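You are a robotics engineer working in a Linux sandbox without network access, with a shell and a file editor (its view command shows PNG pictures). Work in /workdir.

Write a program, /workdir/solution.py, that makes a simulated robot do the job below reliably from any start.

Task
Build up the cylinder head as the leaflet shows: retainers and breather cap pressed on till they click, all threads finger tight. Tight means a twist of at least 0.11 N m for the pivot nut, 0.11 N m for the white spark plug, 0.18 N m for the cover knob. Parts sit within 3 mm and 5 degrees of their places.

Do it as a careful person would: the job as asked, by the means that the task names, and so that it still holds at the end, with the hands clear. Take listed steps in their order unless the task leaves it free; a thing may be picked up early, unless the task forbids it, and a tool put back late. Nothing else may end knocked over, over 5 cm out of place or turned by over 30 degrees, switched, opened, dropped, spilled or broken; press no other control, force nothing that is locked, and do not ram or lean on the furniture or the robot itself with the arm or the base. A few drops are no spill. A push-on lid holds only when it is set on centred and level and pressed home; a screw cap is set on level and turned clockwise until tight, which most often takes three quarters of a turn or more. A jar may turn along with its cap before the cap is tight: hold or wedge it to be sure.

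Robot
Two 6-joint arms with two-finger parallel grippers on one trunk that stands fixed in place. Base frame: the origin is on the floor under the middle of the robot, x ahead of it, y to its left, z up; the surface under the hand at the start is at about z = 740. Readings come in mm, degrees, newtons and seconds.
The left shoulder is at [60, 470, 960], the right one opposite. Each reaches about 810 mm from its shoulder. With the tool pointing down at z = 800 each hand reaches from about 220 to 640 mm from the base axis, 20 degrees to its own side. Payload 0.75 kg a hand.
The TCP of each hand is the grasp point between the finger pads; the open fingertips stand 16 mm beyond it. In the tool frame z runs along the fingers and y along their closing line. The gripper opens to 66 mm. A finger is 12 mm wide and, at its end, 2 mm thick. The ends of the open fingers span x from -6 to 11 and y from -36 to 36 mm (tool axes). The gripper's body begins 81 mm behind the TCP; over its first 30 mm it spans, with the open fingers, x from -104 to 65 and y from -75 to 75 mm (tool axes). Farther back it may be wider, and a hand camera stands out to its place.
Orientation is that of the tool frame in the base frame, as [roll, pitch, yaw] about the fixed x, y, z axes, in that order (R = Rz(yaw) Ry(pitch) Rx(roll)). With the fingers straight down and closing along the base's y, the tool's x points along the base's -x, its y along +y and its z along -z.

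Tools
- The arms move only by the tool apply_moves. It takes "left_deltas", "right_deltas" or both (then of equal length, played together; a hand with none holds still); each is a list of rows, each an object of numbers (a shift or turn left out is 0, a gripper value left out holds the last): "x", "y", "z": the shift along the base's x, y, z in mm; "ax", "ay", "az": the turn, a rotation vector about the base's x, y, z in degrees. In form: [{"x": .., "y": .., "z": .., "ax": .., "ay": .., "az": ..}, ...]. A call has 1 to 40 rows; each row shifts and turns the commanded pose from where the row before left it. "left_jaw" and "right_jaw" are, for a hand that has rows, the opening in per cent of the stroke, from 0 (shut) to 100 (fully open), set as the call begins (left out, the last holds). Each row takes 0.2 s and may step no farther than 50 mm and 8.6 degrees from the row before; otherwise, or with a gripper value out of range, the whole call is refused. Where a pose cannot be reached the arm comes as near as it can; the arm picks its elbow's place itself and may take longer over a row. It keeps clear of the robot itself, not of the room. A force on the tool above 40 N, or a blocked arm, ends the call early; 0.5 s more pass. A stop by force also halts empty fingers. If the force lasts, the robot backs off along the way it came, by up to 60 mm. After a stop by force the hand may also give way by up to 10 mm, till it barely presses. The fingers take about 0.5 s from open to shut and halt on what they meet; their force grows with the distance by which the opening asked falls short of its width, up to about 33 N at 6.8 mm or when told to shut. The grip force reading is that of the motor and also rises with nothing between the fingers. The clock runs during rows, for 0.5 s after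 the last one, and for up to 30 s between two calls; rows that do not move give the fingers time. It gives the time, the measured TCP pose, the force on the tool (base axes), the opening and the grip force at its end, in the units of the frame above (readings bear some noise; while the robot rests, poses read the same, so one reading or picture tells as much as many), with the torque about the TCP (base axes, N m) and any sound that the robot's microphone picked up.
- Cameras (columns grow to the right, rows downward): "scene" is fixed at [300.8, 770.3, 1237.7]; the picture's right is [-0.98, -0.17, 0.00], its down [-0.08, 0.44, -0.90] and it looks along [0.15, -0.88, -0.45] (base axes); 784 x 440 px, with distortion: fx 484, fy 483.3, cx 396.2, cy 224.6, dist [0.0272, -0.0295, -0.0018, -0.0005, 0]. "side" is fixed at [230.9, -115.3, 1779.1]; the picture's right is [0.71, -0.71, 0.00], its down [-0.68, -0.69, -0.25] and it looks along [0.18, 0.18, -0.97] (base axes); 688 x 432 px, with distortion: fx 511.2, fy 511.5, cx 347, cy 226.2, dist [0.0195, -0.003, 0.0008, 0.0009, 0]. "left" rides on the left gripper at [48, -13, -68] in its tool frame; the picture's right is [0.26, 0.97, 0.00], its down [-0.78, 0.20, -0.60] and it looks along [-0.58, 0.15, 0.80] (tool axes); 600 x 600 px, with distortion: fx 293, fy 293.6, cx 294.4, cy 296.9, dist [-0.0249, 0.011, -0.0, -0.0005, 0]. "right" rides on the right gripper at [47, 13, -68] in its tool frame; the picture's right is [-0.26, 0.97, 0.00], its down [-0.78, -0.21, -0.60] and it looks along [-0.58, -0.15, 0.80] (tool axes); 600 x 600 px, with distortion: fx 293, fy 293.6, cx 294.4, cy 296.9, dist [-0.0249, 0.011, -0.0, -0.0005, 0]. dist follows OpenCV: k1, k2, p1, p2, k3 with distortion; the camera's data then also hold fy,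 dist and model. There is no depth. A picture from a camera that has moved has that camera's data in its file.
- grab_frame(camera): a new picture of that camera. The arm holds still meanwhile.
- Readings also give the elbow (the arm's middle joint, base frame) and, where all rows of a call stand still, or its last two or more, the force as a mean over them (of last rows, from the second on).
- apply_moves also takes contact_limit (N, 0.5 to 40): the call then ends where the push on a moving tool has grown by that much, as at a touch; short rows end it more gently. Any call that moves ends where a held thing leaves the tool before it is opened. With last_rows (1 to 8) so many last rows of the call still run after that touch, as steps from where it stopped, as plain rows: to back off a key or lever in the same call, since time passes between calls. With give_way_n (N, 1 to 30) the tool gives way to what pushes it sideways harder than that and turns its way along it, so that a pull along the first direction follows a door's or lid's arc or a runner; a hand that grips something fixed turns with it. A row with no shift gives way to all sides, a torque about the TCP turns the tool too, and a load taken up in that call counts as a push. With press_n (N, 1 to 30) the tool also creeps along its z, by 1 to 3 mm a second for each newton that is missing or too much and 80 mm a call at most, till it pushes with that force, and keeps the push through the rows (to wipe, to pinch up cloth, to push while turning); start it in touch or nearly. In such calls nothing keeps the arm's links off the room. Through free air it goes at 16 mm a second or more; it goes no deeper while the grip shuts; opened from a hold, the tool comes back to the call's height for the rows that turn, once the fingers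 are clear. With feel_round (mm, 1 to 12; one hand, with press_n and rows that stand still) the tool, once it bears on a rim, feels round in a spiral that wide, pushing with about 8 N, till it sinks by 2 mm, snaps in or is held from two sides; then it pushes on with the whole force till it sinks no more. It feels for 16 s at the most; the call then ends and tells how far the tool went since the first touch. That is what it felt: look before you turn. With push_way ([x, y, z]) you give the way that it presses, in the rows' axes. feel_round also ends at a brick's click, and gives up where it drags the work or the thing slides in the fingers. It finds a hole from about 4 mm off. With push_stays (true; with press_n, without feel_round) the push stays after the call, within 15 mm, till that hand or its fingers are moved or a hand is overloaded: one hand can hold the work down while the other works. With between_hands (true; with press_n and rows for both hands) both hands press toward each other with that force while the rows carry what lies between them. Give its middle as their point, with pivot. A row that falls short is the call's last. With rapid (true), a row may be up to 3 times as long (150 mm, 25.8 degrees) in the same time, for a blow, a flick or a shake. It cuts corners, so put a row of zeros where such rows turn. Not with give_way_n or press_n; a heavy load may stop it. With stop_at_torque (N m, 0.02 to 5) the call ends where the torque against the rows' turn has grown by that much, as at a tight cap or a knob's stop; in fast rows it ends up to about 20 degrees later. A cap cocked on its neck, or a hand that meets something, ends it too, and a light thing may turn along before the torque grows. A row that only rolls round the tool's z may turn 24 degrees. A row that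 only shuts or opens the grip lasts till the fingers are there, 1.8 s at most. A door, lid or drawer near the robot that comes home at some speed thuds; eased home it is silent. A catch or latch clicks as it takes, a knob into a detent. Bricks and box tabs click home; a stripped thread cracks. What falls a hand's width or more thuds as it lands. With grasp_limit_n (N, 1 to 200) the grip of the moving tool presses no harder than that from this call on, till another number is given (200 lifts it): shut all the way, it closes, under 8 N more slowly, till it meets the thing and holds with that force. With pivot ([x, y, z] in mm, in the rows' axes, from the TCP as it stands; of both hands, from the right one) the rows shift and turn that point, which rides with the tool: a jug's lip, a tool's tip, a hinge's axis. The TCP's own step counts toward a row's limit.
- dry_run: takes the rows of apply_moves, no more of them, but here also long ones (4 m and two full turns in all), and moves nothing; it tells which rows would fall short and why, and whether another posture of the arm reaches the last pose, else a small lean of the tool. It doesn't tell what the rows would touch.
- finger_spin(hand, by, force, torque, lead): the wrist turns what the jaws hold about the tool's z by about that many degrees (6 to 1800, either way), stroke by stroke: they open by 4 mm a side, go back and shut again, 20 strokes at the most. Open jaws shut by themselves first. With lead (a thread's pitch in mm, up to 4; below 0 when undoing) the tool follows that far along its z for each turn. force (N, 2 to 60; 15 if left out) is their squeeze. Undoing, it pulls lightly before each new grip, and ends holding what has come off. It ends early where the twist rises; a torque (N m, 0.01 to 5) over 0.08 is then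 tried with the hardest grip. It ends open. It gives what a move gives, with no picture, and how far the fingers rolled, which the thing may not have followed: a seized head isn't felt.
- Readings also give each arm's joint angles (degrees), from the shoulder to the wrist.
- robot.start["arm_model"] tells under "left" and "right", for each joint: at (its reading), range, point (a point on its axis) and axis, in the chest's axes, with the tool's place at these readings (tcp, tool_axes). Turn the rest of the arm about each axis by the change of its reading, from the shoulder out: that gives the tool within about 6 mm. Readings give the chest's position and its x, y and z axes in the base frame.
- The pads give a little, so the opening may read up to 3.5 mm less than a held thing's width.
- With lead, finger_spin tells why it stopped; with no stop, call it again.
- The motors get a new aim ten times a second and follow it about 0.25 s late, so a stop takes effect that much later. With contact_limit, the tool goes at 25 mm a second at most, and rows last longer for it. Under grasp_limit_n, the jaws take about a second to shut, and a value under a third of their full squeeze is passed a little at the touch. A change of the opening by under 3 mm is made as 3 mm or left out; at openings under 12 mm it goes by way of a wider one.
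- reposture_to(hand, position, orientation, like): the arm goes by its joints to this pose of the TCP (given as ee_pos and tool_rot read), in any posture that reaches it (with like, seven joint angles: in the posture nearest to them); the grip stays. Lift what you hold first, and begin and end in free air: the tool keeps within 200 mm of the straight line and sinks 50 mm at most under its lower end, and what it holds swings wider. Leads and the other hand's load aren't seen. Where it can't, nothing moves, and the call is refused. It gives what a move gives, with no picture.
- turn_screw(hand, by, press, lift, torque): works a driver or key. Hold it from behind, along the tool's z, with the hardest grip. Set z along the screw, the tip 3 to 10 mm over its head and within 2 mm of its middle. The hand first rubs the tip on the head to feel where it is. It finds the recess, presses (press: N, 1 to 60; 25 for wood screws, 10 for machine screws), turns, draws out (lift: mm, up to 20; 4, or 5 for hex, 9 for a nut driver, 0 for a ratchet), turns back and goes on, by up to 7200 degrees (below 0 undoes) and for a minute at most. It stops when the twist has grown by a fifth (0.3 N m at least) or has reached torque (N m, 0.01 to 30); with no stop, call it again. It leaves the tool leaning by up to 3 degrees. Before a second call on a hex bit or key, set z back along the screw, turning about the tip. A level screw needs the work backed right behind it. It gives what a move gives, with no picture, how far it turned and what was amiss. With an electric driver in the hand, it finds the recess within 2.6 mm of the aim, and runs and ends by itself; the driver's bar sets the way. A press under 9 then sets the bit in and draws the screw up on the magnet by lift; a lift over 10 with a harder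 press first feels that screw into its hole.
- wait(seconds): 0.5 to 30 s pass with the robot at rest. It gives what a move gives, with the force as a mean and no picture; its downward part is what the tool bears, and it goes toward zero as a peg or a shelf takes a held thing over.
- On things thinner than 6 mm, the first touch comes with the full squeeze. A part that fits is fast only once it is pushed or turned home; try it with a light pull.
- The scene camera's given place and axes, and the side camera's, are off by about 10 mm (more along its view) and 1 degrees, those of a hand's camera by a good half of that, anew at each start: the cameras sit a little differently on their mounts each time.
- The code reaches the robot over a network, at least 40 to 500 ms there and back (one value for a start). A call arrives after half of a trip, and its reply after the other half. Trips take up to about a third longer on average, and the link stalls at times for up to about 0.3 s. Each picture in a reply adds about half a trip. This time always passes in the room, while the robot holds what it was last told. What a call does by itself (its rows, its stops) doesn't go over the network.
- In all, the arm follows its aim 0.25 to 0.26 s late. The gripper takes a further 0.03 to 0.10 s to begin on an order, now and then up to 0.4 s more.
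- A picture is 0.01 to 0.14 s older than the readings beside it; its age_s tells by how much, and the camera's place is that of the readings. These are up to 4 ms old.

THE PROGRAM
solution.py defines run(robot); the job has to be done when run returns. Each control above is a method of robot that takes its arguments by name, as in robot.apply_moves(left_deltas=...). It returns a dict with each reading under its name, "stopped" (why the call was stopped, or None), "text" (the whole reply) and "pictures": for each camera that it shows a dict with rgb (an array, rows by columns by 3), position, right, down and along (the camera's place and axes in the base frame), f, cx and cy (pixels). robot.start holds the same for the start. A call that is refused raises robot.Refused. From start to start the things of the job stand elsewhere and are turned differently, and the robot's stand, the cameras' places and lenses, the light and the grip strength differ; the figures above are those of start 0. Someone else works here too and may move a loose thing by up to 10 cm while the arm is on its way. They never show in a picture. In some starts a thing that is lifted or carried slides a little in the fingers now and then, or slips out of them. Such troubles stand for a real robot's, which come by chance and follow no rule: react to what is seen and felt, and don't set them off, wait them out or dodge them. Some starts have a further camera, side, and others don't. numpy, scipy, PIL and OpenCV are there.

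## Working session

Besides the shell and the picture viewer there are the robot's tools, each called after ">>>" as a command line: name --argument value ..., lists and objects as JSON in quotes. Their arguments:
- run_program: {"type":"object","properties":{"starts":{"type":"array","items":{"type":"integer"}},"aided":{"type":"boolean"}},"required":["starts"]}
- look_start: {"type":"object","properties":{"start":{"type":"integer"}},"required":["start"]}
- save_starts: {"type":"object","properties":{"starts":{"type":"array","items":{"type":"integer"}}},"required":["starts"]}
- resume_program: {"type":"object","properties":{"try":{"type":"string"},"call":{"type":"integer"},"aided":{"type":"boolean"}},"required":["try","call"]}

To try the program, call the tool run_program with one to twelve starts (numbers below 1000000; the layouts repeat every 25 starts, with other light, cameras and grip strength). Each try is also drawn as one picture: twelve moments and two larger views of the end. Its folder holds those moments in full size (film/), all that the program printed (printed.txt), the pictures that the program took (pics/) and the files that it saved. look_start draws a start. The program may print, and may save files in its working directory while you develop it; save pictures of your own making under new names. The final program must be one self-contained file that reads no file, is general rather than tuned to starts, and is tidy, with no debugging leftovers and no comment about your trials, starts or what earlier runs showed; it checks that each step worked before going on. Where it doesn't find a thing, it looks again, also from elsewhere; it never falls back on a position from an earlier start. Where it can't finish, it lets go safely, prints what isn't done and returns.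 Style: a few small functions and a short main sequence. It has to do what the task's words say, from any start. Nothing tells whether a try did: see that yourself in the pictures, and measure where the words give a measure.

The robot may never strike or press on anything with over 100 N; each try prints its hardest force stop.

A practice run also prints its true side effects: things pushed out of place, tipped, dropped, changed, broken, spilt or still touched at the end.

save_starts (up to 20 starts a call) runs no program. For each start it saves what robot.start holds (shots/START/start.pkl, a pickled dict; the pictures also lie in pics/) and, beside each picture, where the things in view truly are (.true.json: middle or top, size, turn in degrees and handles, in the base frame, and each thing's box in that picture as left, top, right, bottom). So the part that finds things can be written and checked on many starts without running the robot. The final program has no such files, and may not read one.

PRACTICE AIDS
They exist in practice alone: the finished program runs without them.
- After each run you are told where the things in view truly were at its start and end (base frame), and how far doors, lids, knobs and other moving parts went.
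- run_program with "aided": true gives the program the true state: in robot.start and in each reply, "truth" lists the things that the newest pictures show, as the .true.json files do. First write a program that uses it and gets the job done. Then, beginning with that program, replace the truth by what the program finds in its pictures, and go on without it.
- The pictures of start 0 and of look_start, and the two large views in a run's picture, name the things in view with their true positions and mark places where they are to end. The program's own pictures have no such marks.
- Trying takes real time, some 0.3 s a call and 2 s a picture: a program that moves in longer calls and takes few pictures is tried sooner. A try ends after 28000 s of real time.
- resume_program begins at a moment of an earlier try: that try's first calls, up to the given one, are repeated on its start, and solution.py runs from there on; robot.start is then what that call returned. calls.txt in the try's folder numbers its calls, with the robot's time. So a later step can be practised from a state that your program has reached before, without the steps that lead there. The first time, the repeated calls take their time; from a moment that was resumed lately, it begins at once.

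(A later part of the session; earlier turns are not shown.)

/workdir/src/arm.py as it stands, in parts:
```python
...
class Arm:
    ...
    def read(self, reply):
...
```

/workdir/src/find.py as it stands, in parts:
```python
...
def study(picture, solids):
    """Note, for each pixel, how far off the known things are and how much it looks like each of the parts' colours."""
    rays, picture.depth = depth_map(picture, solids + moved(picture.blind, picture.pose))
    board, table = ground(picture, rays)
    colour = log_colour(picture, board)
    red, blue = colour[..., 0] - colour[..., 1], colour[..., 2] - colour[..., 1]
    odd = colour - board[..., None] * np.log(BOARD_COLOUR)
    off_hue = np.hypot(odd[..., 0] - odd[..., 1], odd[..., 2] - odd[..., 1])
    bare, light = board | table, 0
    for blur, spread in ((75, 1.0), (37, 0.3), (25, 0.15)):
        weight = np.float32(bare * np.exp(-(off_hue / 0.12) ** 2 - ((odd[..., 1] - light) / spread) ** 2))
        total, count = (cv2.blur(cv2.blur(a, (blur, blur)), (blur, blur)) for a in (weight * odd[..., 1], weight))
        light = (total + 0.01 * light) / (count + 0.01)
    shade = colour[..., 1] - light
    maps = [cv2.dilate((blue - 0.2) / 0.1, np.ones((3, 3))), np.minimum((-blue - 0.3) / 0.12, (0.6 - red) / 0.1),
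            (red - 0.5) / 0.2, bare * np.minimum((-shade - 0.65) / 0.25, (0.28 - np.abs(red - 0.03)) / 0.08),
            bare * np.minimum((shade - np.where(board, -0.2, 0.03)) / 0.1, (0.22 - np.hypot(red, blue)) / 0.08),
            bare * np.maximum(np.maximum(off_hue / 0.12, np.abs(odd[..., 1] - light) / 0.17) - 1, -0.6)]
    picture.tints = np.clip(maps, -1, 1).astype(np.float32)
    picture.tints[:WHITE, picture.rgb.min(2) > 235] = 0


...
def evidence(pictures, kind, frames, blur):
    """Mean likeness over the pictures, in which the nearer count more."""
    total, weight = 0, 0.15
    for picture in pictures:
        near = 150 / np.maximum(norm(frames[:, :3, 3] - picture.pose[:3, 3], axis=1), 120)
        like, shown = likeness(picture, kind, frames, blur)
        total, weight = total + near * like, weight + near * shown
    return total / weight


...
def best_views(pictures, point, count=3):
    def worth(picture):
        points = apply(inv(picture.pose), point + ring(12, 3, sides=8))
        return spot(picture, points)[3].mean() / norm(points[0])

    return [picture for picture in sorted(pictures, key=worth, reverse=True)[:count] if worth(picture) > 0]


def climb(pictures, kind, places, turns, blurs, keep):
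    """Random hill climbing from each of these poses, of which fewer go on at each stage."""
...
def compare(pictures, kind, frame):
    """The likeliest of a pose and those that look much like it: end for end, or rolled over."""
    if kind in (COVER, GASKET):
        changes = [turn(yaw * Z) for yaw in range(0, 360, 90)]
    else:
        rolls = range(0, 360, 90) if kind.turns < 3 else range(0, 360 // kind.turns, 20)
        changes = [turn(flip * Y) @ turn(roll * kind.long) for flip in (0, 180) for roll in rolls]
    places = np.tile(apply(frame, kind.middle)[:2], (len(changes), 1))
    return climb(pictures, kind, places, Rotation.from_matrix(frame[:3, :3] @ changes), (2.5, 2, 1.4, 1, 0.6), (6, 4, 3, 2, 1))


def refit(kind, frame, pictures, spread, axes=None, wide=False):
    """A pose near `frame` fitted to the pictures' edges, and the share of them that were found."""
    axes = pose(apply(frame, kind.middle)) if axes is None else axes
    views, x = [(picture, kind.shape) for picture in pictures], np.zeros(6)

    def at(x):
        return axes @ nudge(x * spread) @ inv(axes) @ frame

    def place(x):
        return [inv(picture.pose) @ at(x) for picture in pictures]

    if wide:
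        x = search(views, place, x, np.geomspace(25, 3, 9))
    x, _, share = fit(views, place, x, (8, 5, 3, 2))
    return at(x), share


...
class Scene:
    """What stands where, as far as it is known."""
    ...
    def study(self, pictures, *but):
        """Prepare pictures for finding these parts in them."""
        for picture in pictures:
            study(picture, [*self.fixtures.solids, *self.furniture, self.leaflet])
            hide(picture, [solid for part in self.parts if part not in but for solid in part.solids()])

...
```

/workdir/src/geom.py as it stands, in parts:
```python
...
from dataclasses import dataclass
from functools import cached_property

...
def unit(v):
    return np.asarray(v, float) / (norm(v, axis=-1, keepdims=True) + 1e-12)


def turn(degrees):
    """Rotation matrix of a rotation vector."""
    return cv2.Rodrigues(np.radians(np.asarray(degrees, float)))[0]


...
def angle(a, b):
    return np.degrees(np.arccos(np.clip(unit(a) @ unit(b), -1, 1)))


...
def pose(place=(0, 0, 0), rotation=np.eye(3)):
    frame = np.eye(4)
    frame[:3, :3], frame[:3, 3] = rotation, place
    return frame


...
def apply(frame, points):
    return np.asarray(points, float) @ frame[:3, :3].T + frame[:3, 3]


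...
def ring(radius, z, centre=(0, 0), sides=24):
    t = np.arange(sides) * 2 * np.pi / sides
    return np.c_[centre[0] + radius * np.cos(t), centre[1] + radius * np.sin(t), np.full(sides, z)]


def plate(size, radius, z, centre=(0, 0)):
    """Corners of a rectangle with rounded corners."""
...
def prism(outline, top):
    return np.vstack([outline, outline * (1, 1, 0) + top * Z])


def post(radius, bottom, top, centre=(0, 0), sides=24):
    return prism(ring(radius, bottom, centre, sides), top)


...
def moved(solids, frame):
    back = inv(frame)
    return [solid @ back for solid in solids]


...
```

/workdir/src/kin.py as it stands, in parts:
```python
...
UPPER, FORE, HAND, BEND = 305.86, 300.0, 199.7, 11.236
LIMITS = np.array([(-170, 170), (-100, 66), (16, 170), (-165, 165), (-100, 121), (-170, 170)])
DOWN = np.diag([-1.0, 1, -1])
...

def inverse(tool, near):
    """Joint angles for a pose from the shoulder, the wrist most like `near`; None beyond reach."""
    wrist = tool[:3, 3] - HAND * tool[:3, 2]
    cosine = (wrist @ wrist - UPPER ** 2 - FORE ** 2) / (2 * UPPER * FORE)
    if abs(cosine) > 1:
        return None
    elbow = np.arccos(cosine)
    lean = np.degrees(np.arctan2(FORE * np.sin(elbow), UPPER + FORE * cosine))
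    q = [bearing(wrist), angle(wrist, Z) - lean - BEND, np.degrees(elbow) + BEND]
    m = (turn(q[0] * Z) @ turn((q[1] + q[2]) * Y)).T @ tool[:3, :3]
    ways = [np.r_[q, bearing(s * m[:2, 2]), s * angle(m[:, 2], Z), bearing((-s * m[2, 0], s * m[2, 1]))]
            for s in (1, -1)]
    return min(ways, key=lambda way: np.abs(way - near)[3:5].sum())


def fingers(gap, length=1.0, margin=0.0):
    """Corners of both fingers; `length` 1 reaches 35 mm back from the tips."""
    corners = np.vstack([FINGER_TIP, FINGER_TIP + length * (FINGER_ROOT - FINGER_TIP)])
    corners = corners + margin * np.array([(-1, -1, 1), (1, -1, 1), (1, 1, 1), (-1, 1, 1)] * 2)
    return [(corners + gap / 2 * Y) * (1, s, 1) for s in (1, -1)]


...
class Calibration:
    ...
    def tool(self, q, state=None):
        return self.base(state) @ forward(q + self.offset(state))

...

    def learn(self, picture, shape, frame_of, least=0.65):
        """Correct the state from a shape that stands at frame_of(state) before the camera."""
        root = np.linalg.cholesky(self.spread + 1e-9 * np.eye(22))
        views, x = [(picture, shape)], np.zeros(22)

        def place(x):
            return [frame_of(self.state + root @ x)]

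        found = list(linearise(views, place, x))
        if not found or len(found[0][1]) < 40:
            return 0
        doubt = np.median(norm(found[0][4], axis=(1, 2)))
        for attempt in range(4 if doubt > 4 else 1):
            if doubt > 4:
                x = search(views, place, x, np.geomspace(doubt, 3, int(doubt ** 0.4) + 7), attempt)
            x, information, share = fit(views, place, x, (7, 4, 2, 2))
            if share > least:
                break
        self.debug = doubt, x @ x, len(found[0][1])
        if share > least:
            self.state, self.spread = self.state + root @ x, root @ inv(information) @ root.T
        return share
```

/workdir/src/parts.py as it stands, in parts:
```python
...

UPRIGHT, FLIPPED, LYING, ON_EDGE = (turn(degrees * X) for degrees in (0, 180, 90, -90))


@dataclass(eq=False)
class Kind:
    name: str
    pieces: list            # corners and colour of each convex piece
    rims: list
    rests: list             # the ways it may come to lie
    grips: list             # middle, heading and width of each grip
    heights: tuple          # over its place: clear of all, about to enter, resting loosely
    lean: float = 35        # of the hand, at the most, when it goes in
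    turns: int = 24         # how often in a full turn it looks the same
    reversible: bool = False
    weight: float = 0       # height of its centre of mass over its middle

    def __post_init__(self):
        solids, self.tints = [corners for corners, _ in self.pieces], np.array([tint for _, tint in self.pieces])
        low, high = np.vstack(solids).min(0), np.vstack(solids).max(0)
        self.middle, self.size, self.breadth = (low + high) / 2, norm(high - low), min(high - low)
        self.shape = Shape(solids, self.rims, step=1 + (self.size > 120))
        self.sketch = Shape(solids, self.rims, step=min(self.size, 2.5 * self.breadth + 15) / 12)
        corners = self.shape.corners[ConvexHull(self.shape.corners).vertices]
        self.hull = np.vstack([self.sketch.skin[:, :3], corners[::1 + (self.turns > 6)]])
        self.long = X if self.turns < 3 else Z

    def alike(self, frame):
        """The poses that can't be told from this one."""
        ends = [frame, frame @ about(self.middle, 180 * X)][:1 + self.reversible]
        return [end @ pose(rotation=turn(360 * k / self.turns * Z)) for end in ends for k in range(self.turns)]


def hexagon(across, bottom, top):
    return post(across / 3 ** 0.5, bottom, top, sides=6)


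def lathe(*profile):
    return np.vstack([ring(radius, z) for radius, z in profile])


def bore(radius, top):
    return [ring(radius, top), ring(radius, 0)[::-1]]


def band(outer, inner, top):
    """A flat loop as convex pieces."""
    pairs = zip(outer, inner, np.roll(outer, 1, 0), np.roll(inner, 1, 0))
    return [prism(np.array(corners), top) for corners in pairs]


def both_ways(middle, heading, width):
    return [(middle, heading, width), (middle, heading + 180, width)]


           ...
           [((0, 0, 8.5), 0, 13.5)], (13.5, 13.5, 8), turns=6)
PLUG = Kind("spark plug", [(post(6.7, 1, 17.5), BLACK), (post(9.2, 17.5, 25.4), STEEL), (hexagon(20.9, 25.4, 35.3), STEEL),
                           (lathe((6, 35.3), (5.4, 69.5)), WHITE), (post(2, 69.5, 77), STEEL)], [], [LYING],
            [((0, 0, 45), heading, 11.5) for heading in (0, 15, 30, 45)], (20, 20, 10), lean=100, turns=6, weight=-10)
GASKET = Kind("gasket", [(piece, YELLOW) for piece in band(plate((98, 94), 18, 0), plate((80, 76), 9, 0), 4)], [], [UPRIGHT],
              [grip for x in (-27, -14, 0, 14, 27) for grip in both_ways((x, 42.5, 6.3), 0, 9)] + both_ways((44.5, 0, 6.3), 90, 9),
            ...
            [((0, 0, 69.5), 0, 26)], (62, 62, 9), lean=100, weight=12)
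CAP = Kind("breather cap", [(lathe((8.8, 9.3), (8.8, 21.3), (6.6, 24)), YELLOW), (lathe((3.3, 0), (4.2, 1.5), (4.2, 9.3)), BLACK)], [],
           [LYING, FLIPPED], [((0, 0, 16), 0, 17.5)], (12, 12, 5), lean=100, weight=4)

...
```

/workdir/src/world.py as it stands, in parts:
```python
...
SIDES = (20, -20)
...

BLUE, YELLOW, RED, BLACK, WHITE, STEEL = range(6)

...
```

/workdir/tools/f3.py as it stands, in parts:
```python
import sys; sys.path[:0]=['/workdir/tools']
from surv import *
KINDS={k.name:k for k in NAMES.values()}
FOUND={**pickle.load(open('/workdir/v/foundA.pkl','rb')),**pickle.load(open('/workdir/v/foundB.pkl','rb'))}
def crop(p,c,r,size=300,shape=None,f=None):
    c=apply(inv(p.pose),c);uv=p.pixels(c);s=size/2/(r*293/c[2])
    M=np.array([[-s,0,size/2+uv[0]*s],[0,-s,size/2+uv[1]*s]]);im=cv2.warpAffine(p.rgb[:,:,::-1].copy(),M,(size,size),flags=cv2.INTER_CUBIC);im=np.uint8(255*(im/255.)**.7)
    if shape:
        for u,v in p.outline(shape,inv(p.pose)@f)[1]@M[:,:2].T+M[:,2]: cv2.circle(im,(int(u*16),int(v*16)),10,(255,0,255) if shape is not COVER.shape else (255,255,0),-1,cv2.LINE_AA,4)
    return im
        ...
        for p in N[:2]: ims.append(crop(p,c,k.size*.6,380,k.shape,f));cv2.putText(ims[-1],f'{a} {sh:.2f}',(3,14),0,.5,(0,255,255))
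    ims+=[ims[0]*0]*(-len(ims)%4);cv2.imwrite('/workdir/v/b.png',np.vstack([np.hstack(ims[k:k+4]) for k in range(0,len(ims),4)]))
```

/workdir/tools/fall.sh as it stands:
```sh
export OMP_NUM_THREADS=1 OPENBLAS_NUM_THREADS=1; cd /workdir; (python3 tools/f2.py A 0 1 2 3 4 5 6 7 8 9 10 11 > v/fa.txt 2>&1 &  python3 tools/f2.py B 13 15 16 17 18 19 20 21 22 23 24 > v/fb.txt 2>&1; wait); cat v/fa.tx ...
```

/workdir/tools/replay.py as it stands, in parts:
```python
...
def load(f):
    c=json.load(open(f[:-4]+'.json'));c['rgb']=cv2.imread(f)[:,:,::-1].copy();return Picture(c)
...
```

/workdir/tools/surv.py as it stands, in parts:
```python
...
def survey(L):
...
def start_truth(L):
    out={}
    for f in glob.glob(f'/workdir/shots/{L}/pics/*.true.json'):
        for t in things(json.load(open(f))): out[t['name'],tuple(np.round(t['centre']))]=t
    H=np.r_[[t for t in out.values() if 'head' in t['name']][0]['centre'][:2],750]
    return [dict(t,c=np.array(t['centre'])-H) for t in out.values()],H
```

View /workdir/start0/pics/000_scene.png

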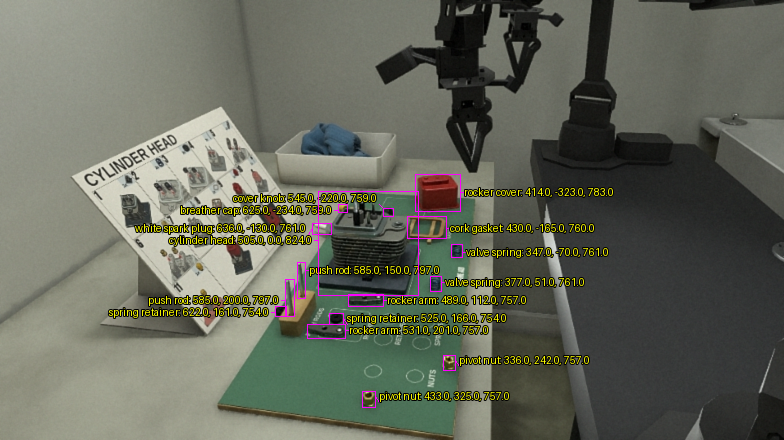

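```bash
cd /workdir; python3 - <<'E'
import re
s=open('src/world.py').read()
s=s.replace("BLUE, YELLOW, RED, BLACK, WHITE, STEEL = range(6)","BLUE, YELLOW, CORK, RED, BLACK, WHITE, STEEL = range(7)")
open('src/world.py','w').write(s)
s=open('src/find.py').read()
old=s[s.index("    maps = [cv2.dilate((blue"):s.index("    picture.tints[:WHITE")]
new='''    maps = [cv2.dilate((blue - 0.17) / 0.1, np.ones((3, 3))), np.minimum((-blue - 0.3) / 0.12, (0.27 - red) / 0.07),
            np.min([(red - 0.19) / 0.06, (0.45 - red) / 0.06, (-blue - 0.18) / 0.08], 0), (red - 0.42) / 0.2,
            bare * np.minimum((-shade - 0.65) / 0.25, (0.28 - np.abs(red - 0.03)) / 0.08),
            bare * np.minimum((shade - np.where(board, -0.2, 0.03)) / 0.1, (0.22 - np.hypot(red, blue)) / 0.08)]
    unusual = np.maximum(off_hue / 0.12, np.abs(odd[..., 1] - light) / 0.17) - 1
    maps.append(bare * np.maximum(np.minimum(unusual, -np.max(maps[YELLOW:BLACK], 0)), -0.6))
    picture.tints = np.clip(maps, -1, 1).astype(np.float32)
'''
s=s.replace(old,new)
s=s.replace("total, weight = 0, 0.15","total, weight = 0, 0.4")
old=s[s.index("    places = np.tile(apply(frame, kind.middle)[:2], (len(changes), 1))"):s.index("def refit")]
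new='''    shifts = np.outer(np.array([0, -1, 1]) * min(kind.size / 6, 10), frame[:3, :3] @ kind.long)
    places = np.repeat(apply(frame, kind.middle) + shifts, len(changes), 0)[:, :2]
    turns = Rotation.from_matrix(np.tile(frame[:3, :3] @ changes, (len(shifts), 1, 1)))
    return climb(pictures, kind, places, turns, (2.5, 2, 1.4, 1, 0.6), (12, 6, 3, 2, 1))


'''
s=s.replace(old,new)
open('src/find.py','w').write(s)
s=open('src/parts.py').read()
s=s.replace('[(piece, YELLOW) for piece in band','[(piece, CORK) for piece in band')
s=s.replace('(post(6.7, 1, 17.5), BLACK)','(post(6.7, 1, 17.5), STEEL)').replace("(4.2, 9.3)), BLACK)","(4.2, 9.3)), STEEL)").replace("[LYING, FLIPPED], [((0, 0, 16)","[LYING], [((0, 0, 16)")
open('src/parts.py','w').write(s)
E
bash tools/fall.sh
```

```text
0 plug 0.15?7.3/106:90 28s
1 nut 0.30?2.3/20:43 30s
2  29s
3  33s
4  30s
5 reta 0.31XX(knob) | knob 0.06XX(230,-216) 31s
6  31s
7 cove 0.25?1.5/8:9/y179 29s
8 reta NONE 29s
9 knob 0.14?3.5/79:80 31s
10 knob 0.28XX(195,-37) 28s
11 reta 0.22XX(240,-210) 31s
13 nut 0.33?2.7/0:180 27s
15 arm 0.33?4.2/160:19/y3 | knob 0.30?3.6/75:71 28s
16 knob 0.21?3.2/70:71 32s
17 knob 0.13?14.4/85:92 29s
18 knob 0.33?4.4/97:100 29s
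19 arm 0.29?3.3/140:43 30s
20 plug 0.07XX(214,247) 31s
21  30s
22 cove 0.23?2.0/1:0/y179 30s
23 reta 0.05XX(205,-208) 30s
24 nut 0.29?2.9/24:90 30s
```

```bash
cd /workdir; cat > tools/f7.py <<'E'
import sys; sys.path[:0]=['/workdir/tools']
from f3 import *
ims=[]
for a in sys.argv[1:]:
    L,n=a.split(':');L=int(L);P,T=survey(L);T0,H=start_truth(L)
    C=[t for t in T+T0 if n in t['name']]
    C=[t for t in C if all(norm(apply(f,KINDS[name].middle)-t['c'])>10 for name,f,sc,ok,_ in FOUND[L][0] if n in name)]
    if not C: print(a,'none');continue
    c=C[0]['c'];print(a,c,C[0]['tilt'],len(C));S=Scene(prism(plate((500,1300),0,-50,(-520,0)),90));S.leaflet=FOUND[L][1];S.study(P,*S.parts);N=best_views(P,c)
    for p in N[:3]:
        ims.append(crop(p,c,50,220));cv2.putText(ims[-1],a,(3,14),0,.5,(0,255,255))
        m=p.tints;v=np.zeros((600,600,3));v[m[STEEL]==0]=40;v[m[STEEL]>0]=(0,120,0)
        for j,col in((BLUE,(0,0,255)),(YELLOW,(255,255,0)),(RED,(255,0,0)),(BLACK,(255,0,255)),(WHITE,(255,255,255))): w=np.clip(m[j],0,1)[...,None];v=v*(1-w)+w*np.array(col)
        r=p.rgb;p.rgb=np.uint8(v);ims.append(crop(p,c,50,220));p.rgb=r
    ims+=[ims[0]*0]*(-len(ims)%6)
cv2.imwrite('/workdir/v/b.png',np.vstack([np.hstack(ims[k:k+6]) for k in range(0,len(ims),6)]))
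E
python3 tools/f7.py 5:reta 5:knob 8:reta 10:knob 11:reta 20:plug 23:reta
```

```text
5:reta [-161.  -30.    4.] 0 2
5:knob [115.  -5.   3.] 90 2
8:reta [-113.  -55.    4.] 0 2
10:knob [180.  23.  -1.] 81 2
11:reta [-118.  -49.    4.] 0 2
20:plug [ 156. -142.    1.] 101 2
23:reta [-151.  -40.    4.] 0 2
```

View /workdir/v/b.png

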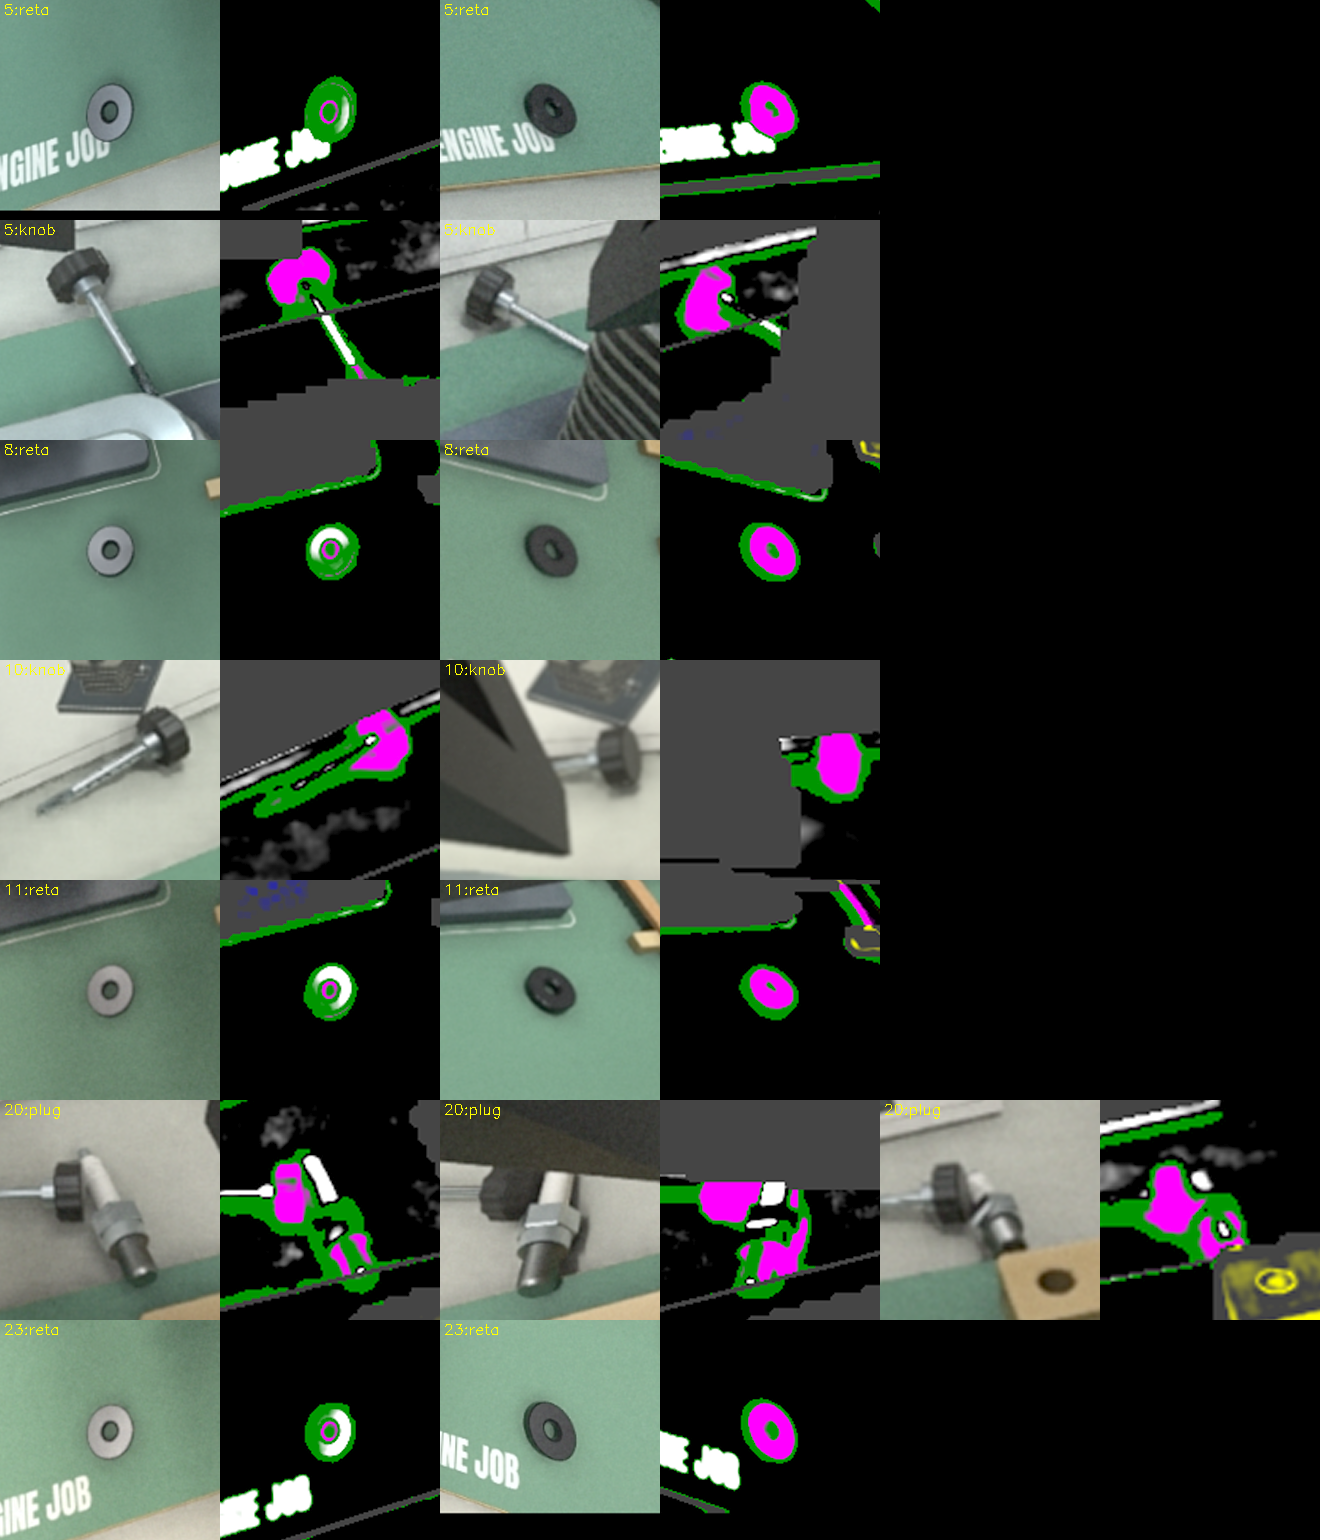

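```bash
cd /workdir
python3 - <<'E'
import pickle,glob,collections
C=collections.Counter()
for f in glob.glob('runs/*/log.pkl'):
    try: L=pickle.load(open(f,'rb'))
    except Exception as e: continue
    for e in L:
        r=e.get('reply')
        if r:
            if r.get('heard'): C['heard',repr(r['heard'])]+=1
            if r.get('stopped'): C['stop',r['stopped'][:160]]+=1
            if e['name']=='finger_spin': C['spin',str(e['args']),r['text'][-420:]]+=1
for k,v in C.items(): print(v,k)
E
cat tools/replay.py; cat runs/018_start3/log.txt | tail -30 | cut -c1-260
```

```text
1 ('stop', 'the force on the tool changed by as much as was asked; the commanded pose is now the measured one')
1 ('spin', "{'hand': 'left', 'by': 360, 'force': 15, 'torque': 0.15, 'lead': 1.25}", 't_wrist_torque: [0.05, -0.01, 0.01]\nright_finger_gap: 66.0\nright_gripper_force: 0.0\nright_joint angles: [10.1, -25.5, 0.0, 125.4, -0.1, 69.7, 0.1]\nright_elbow: [-14.2, -483.1, 1256.0]\nchest position: [0.0, -0.0, 960.0]\nchest axes: [[1.0, 0.0, 0.0], [0.0, 1.0, 0.0], [0.0, 0.0, 1.0]]\nstopped: the force on the tool changed by as much as was asked; the commanded pose is now the measured one\nfingers rolled: 8.0\nstrokes: 1')
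2 ('stop', 'the jaws are shut, and hold nothing')
1 ('spin', "{'hand': 'left', 'by': 360, 'force': 15, 'torque': 0.15, 'lead': 1.25}", 'ce: [0.3, 0.8, 0.6]\nright_mean force: [-0.09, 0.07, 0.06]\nright_wrist_torque: [-0.03, 0.02, 0.01]\nright_finger_gap: 66.0\nright_gripper_force: 0.0\nright_joint angles: [10.1, -25.5, 0.0, 125.4, -0.1, 69.7, 0.1]\nright_elbow: [-14.2, -483.1, 1256.0]\nchest position: [0.0, -0.0, 960.0]\nchest axes: [[1.0, 0.0, 0.0], [0.0, 1.0, 0.0], [0.0, 0.0, 1.0]]\nfingers rolled: 0.0\nstrokes: 0\nstopped: the jaws are shut, and hold nothing')
1 ('spin', "{'hand': 'left', 'by': 360, 'force': 15, 'torque': 0.15, 'lead': 1.25}", 'orce: [-0.6, -0.8, 0.7]\nright_mean force: [0.1, 0.1, 0.0]\nright_wrist_torque: [-0.01, 0.01, 0.07]\nright_finger_gap: 66.0\nright_gripper_force: 0.0\nright_joint angles: [10.1, -25.5, 0.0, 125.4, -0.1, 69.7, 0.1]\nright_elbow: [-14.2, -483.1, 1256.0]\nchest position: [0.0, -0.0, 960.0]\nchest axes: [[1.0, 0.0, 0.0], [0.0, 1.0, 0.0], [0.0, 0.0, 1.0]]\nfingers rolled: 0.0\nstrokes: 0\nstopped: the jaws are shut, and hold nothing')
4 ('heard', "'snap'")
1 ('stop', 'stopped in row 3 (left hand): the force on the tool passed its limit at 52 N (the readings are from after the stop); the commanded pose is now the measured one')
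2 ('stop', 'stopped in row 2 (left hand): the force on the tool passed its limit at 44 N (the readings are from after the stop); the commanded pose is now the measured one')
1 ('heard', "'pop'")
1 ('stop', 'stopped in row 2 (left hand): the force on the tool passed its limit at 42 N (the readings are from after the stop); the commanded pose is now the measured one')
1 ('stop', 'stopped in row 2 (left hand): the force on the tool passed its limit at 40 N (the readings are from after the stop); the commanded pose is now the measured one')
1 ('stop', 'stopped in row 6 (left hand): the held thing left the tool; the commanded pose is now the measured one')
import sys,glob,pickle,json,time; sys.path.insert(0,'/workdir/src')
from kin import *
np.set_printoptions(suppress=True,linewidth=200,precision=2)
MOUNT=pickle.load(open('/workdir/v/mount.pkl','rb'))
def load(f):
    c=json.load(open(f[:-4]+'.json'));c['rgb']=cv2.imread(f)[:,:,::-1].copy();return Picture(c)
def draw(pic,shape,frame,im=None,sc=1,col=(255,0,255)):
    if im is None: im=cv2.resize(pic.rgb[:,:,::-1],None,fx=sc,fy=sc,interpolation=cv2.INTER_CUBIC)
    for u,v in pic.outline(shape,frame)[1]: cv2.circle(im,(int(((u+.5)*sc-.5)*16),int(((v+.5)*sc-.5)*16)),12,col,-1,cv2.LINE_AA,4)
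    return im
def shoulder(h): return np.array([60,470 if h=='left' else -470,960.])
FIX=fixtures()
if __name__=='__main__':
  out={}
  for d in sorted(glob.glob('runs/005_*')):
    L=pickle.load(open(d+'/log.pkl','rb'));H=pickle.load(open(d+'/info.pkl','rb'))[0];G=[e for e in L if e['name']=='grab_frame']
    fs=[f for f in sorted(glob.glob(d+'/pics/*.png')) if '000_' not in f]
    for h in('left','right'):
        cal=Calibration(pose(H+[15,-20,750]-shoulder(h)),MOUNT[h]);o=[];D=[];t=time.time()
        for f,e in zip(fs,G):
            if h not in f[-10:]: continue
            pic=load(f);q=inverse(pose(-shoulder(h))@pic.pose@inv(MOUNT[h]),np.array([0,0,0,0,90,0]));gap=e['last'][h+'_finger_gap']
            cal.travel(q);pic.blind=moved([faces(c) for c in fingers(gap,2.2,.5)],inv(cal.seat()))
            s=cal.learn(pic,FIX,lambda s:inv(cal.tool(q,s)@cal.seat(s)));o.append(f'{s:.2f}/{cal.debug[0]:.0f}/{cal.debug[1]:.0f}');D.append((f,gap,q,s))
        print(d[9:],h[0],' '.join(o));print('      ',cal.state[:16].round(1),np.sqrt(np.diag(cal.spread))[4:10],round(time.time()-t));out[d,h]=cal.state,cal.spread,D
  pickle.dump(out,open('v/handeye.pkl','wb'))
310 [-43.4  33.8  68.   -0.2  79.6 -17.8]
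316   servo 0.78 [-0.3  1.3 -7.2] >[ 0.3 -0.6 -0.7] [-0.1 -0.2 -0.9]
319 stroke 0 13.3 [ 18.2  20.2 155.4] pad [ 17.9  19.8 155. ] F [9.7, -10.1, 1.5] T [0.1, 0.25, 0.12] gap 13.3   lag [ 0.  -0.3  0.4 -0.1 -0.4 -0.3] | pivot nut [ 18.   20.  145.5] yaw -55.0 tilt 0
324 stroke 1 13.2 [ 16.5  19.5 153.4] pad [ 18.1  22.3 152.6] F [5.9, -6.9, -0.1] T [0.08, -0.01, 0.09] gap 13.2   lag [ 0.2  0.   0.1 -0.1  0.3 -0.2] | pivot nut [ 18.   20.  145.5] yaw -175.0 tilt 0
329 stroke 2 13.4 [ 16.2  19.3 153.3] pad [ 17.8  22.2 152.9] F [9.1, -9.7, -0.1] T [0.07, -0.09, 0.14] gap 13.4   lag [ 0.2  0.1 -0.  -0.2  0.4 -0.3] | pivot nut [ 18.   20.  144.5] yaw 65.0 tilt 0
334 stroke 3 13.3 [ 16.9  19.8 154.1] pad [ 17.8  21.1 153.7] F [3.8, -3.9, -0.7] T [-0.14, -0.07, 0.18] gap 13.3   lag [ 0.1  0.2 -0.5 -0.2  0.8 -0.8] | pivot nut [ 18.   20.  144.5] yaw -54.0 tilt 0
339 stroke 4 13.2 [ 17.6  20.2 154.4] pad [ 18.1  20.7 154.3] F [7.2, -7.9, 0.0] T [-0.08, 0.02, 0.13] gap 13.2   lag [ 0.2 -0.1 -0.2 -0.3  0.4 -0.5] | pivot nut [ 18.   20.  144.5] yaw -175.0 tilt 0
344 stroke 5 13.4 [ 17.5  20.1 154.5] pad [ 17.8  21.  153.8] F [7.1, -7.4, 0.2] T [-0.08, -0.01, 0.12] gap 13.4   lag [ 0.2  0.  -0.3 -0.3  0.6 -0.5] | pivot nut [ 18.   20.  143.5] yaw 65.0 tilt 0
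349 stroke 6 13.3 [ 18.6  20.6 153.3] pad [ 18.1  19.6 152.8] F [12.2, -12.5, 0.8] T [0.15, 0.14, 0.13] gap 13.3   lag [ 0.1 -0.1 -0.  -0.2 -0.  -0.4] | pivot nut [ 18.   20.  143.5] yaw -54.0 tilt 0
354 stroke 7 13.3 [ 17.4  20.1 153.4] pad [ 17.9  21.1 152.9] F [7.4, -7.3, 0.6] T [-0.15, -0.06, 0.1] gap 13.2   lag [ 0.2  0.  -0.3 -0.3  0.6 -0.5] | pivot nut [ 18.   20.  142.5] yaw -175.0 tilt 0
359 stroke 8 13.4 [ 18.2  20.3 152.5] pad [ 18.  20. 152.] F [8.9, -10.9, 0.0] T [-0.03, 0.11, 0.1] gap 13.3   lag [ 0.1  0.  -0.3 -0.2  0.4 -0.7] | pivot nut [ 18.   20.  142.5] yaw 65.0 tilt 0
364 stroke 9 13.3 [ 17.8  20.3 152.7] pad [ 18.   20.2 152.4] F [7.7, -8.7, 0.1] T [-0.05, -0.04, 0.07] gap 13.3   lag [ 0.1 -0.1 -0.3 -0.1  0.4 -0.5] | pivot nut [ 18.   20.  142.5] yaw -55.0 tilt 0
369 stroke 10 13.2 [ 18.3  20.6 152.3] pad [ 18.   20.3 151.8] F [11.1, -11.9, 0.9] T [0.08, 0.18, 0.14] gap 13.2   lag [ 0.1 -0.2  0.2 -0.2 -0.1 -0.3] | pivot nut [ 18.   20.  141.5] yaw -175.0 tilt 0
374 stroke 11 13.4 [ 18.   20.5 152. ] pad [ 18.   20.4 151.5] F [9.3, -11.2, 0.0] T [0.07, 0.08, 0.08] gap 13.3   lag [ 0.1 -0.1 -0.2 -0.1  0.4 -0.3] | pivot nut [ 18.   21.  141.5] yaw 65.0 tilt 0
379 stroke 12 13.3 [ 17.4  20.2 152. ] pad [ 17.9  21.2 151.5] F [8.3, -8.5, 0.3] T [-0.08, -0.1, 0.14] gap 13.3   lag [ 0.1 -0.1 -0.1 -0.1  0.5 -0.4] | pivot nut [ 18.   21.  140.5] yaw -55.0 tilt 0
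384 stroke 13 13.2 [ 17.7  20.2 150.7] pad [ 17.9  20.7 150.3] F [8.3, -7.5, -0.4] T [-0.12, 0.02, 0.1] gap 13.2   lag [ 0.1 -0.  -0.3 -0.2  0.6 -0.4] | pivot nut [ 18.   21.  140.5] yaw -175.0 tilt 0
389 stroke 14 13.4 [ 17.7  20.4 151.7] pad [ 17.8  20.6 151.4] F [9.8, -11.5, -0.2] T [0.08, 0.17, 0.16] gap 13.3   lag [ 0.1 -0.3 -0.1 -0.2  0.3 -0.6] | pivot nut [ 18.   21.  139.5] yaw 65.0 tilt 0
394 stroke 15 13.3 [ 17.8  20.3 150.8] pad [ 17.7  20.6 150.2] F [7.5, -9.2, 0.7] T [0.02, 0.03, 0.12] gap 13.3   lag [ 0.1 -0.1 -0.3 -0.1  0.6 -0.5] | pivot nut [ 18.   21.  139.5] yaw -54.0 tilt 0
398 saved tight
```

```bash
cd /workdir; cp -r src v/src_ctx5; python3 - <<'E'
s=open('src/kin.py').read()
old=s[s.index("def inverse"):s.index("def fingers")]
new='''def inverse(tool):
    """Joint angles for poses from the shoulder; beyond reach the elbow is dead straight, which is past its limit."""
    x, y, z = np.moveaxis(tool[..., :3, 3] - HAND * tool[..., :3, 2], -1, 0)
    elbow = np.arccos(np.clip((x * x + y * y + z * z - UPPER ** 2 - FORE ** 2) / (2 * UPPER * FORE), -1, 1))
    waist, upper = np.arctan2(y, x), np.arctan2(np.hypot(x, y), z) - np.arctan2(FORE * np.sin(elbow), UPPER + FORE * np.cos(elbow))
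    m = Rotation.from_euler("yz", np.stack([upper + elbow, waist], -1)).inv().as_matrix() @ tool[..., :3, :3]
    wrist = np.arctan2(m[..., 1, 2], m[..., 0, 2]), np.arccos(m[..., 2, 2].clip(-1, 1)), np.arctan2(m[..., 2, 1], -m[..., 2, 0])
    return np.degrees(np.stack([waist, upper, elbow, *wrist], -1)) + (0, -BEND, BEND, 0, 0, 0)


def allowed(q, margin=0):
    return ((LIMITS[:, 0] + margin < q) & (q < LIMITS[:, 1] - margin)).all(-1)


'''
s=s.replace(old,new).replace("(-100, 121), (-170, 170)","(10, 121), (-170, 170)")
s=s.replace('''    def learn(self, picture''','''    def loosen(self, mm):
        """The board may have shifted by about that much."""
        self.spread = self.spread + np.diag(np.r_[mm, mm, 0, mm / 4, np.zeros(18)] ** 2)

    def learn(self, picture''')
s=s.replace('''        if not found or len(found[0][1]) < 40:
            return 0
''','''        if not found or len(found[0][1]) < 40:
            return None
''')
s=s.replace("        self.debug = doubt, x @ x, len(found[0][1])\n","        self.debug = doubt, x @ x, len(found[0][1])  # dev\n")
s=s.replace('''"""Correct the state from a shape that stands at frame_of(state) before the camera."""''','''"""Correct the state from a shape that stands at frame_of(state) before the camera; gives the share of it that was found."""''')
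open('src/kin.py','w').write(s)

s=open('src/geom.py').read()
s=s.replace('''    return np.degrees(np.arccos(np.clip(unit(a) @ unit(b), -1, 1)))''','''    return np.degrees(np.arccos(np.clip(unit(a) @ unit(b), -1, 1)))''')
s=s.replace("from functools import cached_property","from functools import cache, cached_property")
open('src/geom.py','w').write(s)

s=open('src/parts.py').read()
old=s[s.index("UPRIGHT, FLIPPED"):s.index("    def __post_init__")]
new='''UPRIGHT, FLIPPED, LYING, ON_EDGE = (turn(degrees * X) for degrees in (0, 180, 90, -90))
Grip = namedtuple("Grip", "frame width fee")


@dataclass(eq=False)
class Kind:
    name: str
    pieces: list            # corners and colour of each convex piece
    rims: list
    rests: list             # the ways it may come to lie
    grips: list
    clear: float            # heights over its place: clear of all on the head,
    entry: float            # about to enter,
    loose: float = 0        # resting loosely,
    drops: tuple = (0,)     # and how far above that it may be let go
    lean: float = 36        # of the hand, at the most, when it goes in
    topple: float = 0       # tilt from which it falls back to rest
    turns: int = 24         # how often in a full turn it looks the same
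    reversible: bool = False
    weight: float = 0       # height of its centre of mass over its middle
    click: tuple = None     # height of its top and the fingers' gap, for pressing it on
    thread: tuple = None    # pitch, and height and width of where the fingers turn it

'''
s=s.replace(old,new)
s=s.replace('''        return [end @ pose(rotation=turn(360 * k / self.turns * Z)) for end in ends for k in range(self.turns)]''','''        return np.array([end @ pose(rotation=turn(360 * k / self.turns * Z)) for end in ends for k in range(self.turns)])''')
old=s[s.index("def both_ways"):s.index("@dataclass(eq=False)\nclass Part")]
new='''def grips(middle, width, headings=(0,), roll=0, fee=0):
    """The fingers close along the y of a grip's frame."""
    return [Grip(pose(middle, turn(roll * X) @ turn(heading * Z)), width, fee) for heading in headings]


SPRING = Kind("valve spring", [(post(9.5, 0, 21), BLUE)], bore(7.5, 21), [UPRIGHT, LYING],
              grips((0, 0, 15), 19), clear=35, entry=35, topple=24, reversible=True)
RETAINER = Kind("spring retainer", [(post(10.2, 0, 6.7), BLACK)], bore(4.1, 6.7), [UPRIGHT, LYING],
                grips((0, 0, 6.3), 20), clear=12, entry=12, loose=1, topple=44, reversible=True, click=(7.5, 12.5))
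ROD = Kind("push rod", [(lathe((1, 0), (2.6, 0.8), (3.5, 2.5), (3.5, 91.5), (2.6, 93.2), (1, 94)), STEEL)], [], [LYING],
           grips((0, 0, 85), 6.5), clear=62, entry=62, lean=72, reversible=True)
ROCKER = Kind("rocker arm", [(prism(np.vstack([ring(5.4, 0, (-21.8, 0)), ring(7.7, 0, (23.5, 0))]), 10), STEEL),
                             (prism(np.vstack([ring(8.5, 0), ring(5, 0, (-12, 0), 4), ring(5, 0, (12, 0), 4)]), 10), STEEL),
                             (lathe((5.5, 10), (4.1, 12.2), (1.5, 13.3)) + 24 * X, STEEL)],
              [*bore(4.5, 10), ring(5.6, 10, (24, 0))], [UPRIGHT, LYING, ON_EDGE],
              grips((2, 0, 6.5), 16.4, (0, 180)) + grips((4, 0, 5), 10, (0, 180), roll=90), clear=23, entry=23, topple=46, turns=1)
NUT = Kind("pivot nut", [(hexagon(13.6, 1.2, 12.6), YELLOW), (post(8.3, 0, 1.2), YELLOW)], bore(4.3, 12.6), [UPRIGHT, FLIPPED, LYING],
           grips((0, 0, 8.5), 13.5) + grips((0, 0, 7), 15.7, (30,), fee=8), clear=13.5, entry=13.5, loose=8, topple=22, turns=6,
           thread=(1.25, 8.8, 13.5))
PLUG = Kind("spark plug", [(post(6.7, 1, 17.5), STEEL), (post(9.2, 17.5, 25.4), STEEL), (hexagon(20.9, 25.4, 35.3), STEEL),
                           (lathe((6, 35.3), (5.4, 69.5)), WHITE), (post(2, 69.5, 77), STEEL)], [], [turn(95 * X)],
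            grips((0, 0, 44), 11.5, (0, 15, 30, 45)), clear=20, entry=20, loose=10, lean=100, turns=6, weight=-10, thread=(1.25, 31, 21))
GASKET = Kind("gasket", [(piece, CORK) for piece in band(plate((98, 94), 18, 0), plate((80, 76), 9, 0), 4)], [], [UPRIGHT],
              [grip for x in (-27, -14, 0, 14, 27) for grip in grips((x, 42.5, 6.3), 9, (0, 180))] + grips((44.5, 0, 6.3), 9, (90, 270)),
              clear=58, entry=18, drops=(7, 11, 16), lean=45, turns=2)
COVER = Kind("rocker cover", [(prism(plate((87, 82.2), 11.7, 3), 53.5), RED), (prism(plate((98, 94), 17.6, 0), 3), RED),
                              (prism(plate((65, 35.5), 8.5, 53.5, (6.5, 0)), 65), RED)],
             [ring(3.2, 65), ring(4.6, 65, (28, 0))], [UPRIGHT], grips((0, 0, 60.5), 35, (0, 180)), clear=54, entry=7, turns=1)
KNOB = Kind("cover knob", [(post(13.3, 65, 76), BLACK), (post(6, 59.5, 65), STEEL), (post(2.6, 0, 59.5), STEEL)], [], [turn(82 * X)],
            grips((0, 0, 69.5), 26), clear=62, entry=62, loose=9, lean=100, weight=12, thread=(1.0, 70, 26))
CAP = Kind("breather cap", [(lathe((8.8, 9.3), (8.8, 21.3), (6.6, 24)), YELLOW), (lathe((3.3, 0), (4.2, 1.5), (4.2, 9.3)), STEEL)], [],
           [LYING], grips((0, 0, 16), 17.5), clear=12, entry=12, loose=5, lean=100, weight=4, click=(24, 0))


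'''
s=s.replace(old,new)
old=s[s.index("@dataclass(eq=False)\nclass Part"):]
new='''@dataclass(eq=False)
class Part:
    kind: Kind
    goal: np.ndarray
    pose: np.ndarray = None     # None while it isn't known
    last_seen: np.ndarray = None
    perched: bool = False       # in a holder or on the head, not lying on the ground
    placed: bool = False
    done: bool = False

    def solids(self):
        return [] if self.pose is None else moved(self.kind.shape.solids, self.pose)

    def middle(self):
        return apply(self.pose, self.kind.middle)

    def lose(self):
        self.last_seen = self.last_seen if self.pose is None else self.middle()
        self.pose, self.perched, self.placed = None, False, False


def parts_list():
    """In the leaflet's order."""
    pairs = [(SPRING, -4, 96), (RETAINER, -4, 118.5), (ROD, 42, 38), (ROCKER, 18, 128.5), (NUT, 18, 138.6)]
    singles = [(PLUG, -54.2, 82), (GASKET, 18, 98), (COVER, 18, 102), (KNOB, 18, 108), (CAP, 46, 157.7)]
    parts = [Part(kind, pose((x, y, z))) for kind, x, z in pairs for y in SIDES]
    for part, y in zip((part for part in parts if part.kind is ROD), (150, 200)):
        part.pose, part.perched = pose((80.3, y, 0)), True
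    return parts + [Part(kind, pose((x, 0, z))) for kind, x, z in singles]
'''
s=s.replace(old,new)
open('src/parts.py','w').write(s)
E
python3 - <<'E'
import sys; sys.path[:0]=['/workdir/tools']
from surv import *
for L in (0,3,5,9):
    T,H=start_truth(L)
    print([(t['c'],t['tilt'],t['size']) for t in T if 'rod' in t['name']])
E
```

```text
[(array([ 80., 150.,  47.]), 0, [7.0, 7.0, 94.0]), (array([ 80., 200.,  47.]), 0, [7.0, 7.0, 94.0])]
[(array([ 80., 150.,  47.]), 0, [7.0, 7.0, 94.0]), (array([ 80., 200.,  47.]), 0, [7.0, 7.0, 94.0])]
[(array([ 80., 150.,  47.]), 0, [7.0, 7.0, 94.0]), (array([ 80., 200.,  47.]), 0, [7.0, 7.0, 94.0])]
[(array([ 80., 150.,  47.]), 0, [7.0, 7.0, 94.0]), (array([ 80., 200.,  47.]), 0, [7.0, 7.0, 94.0])]
```

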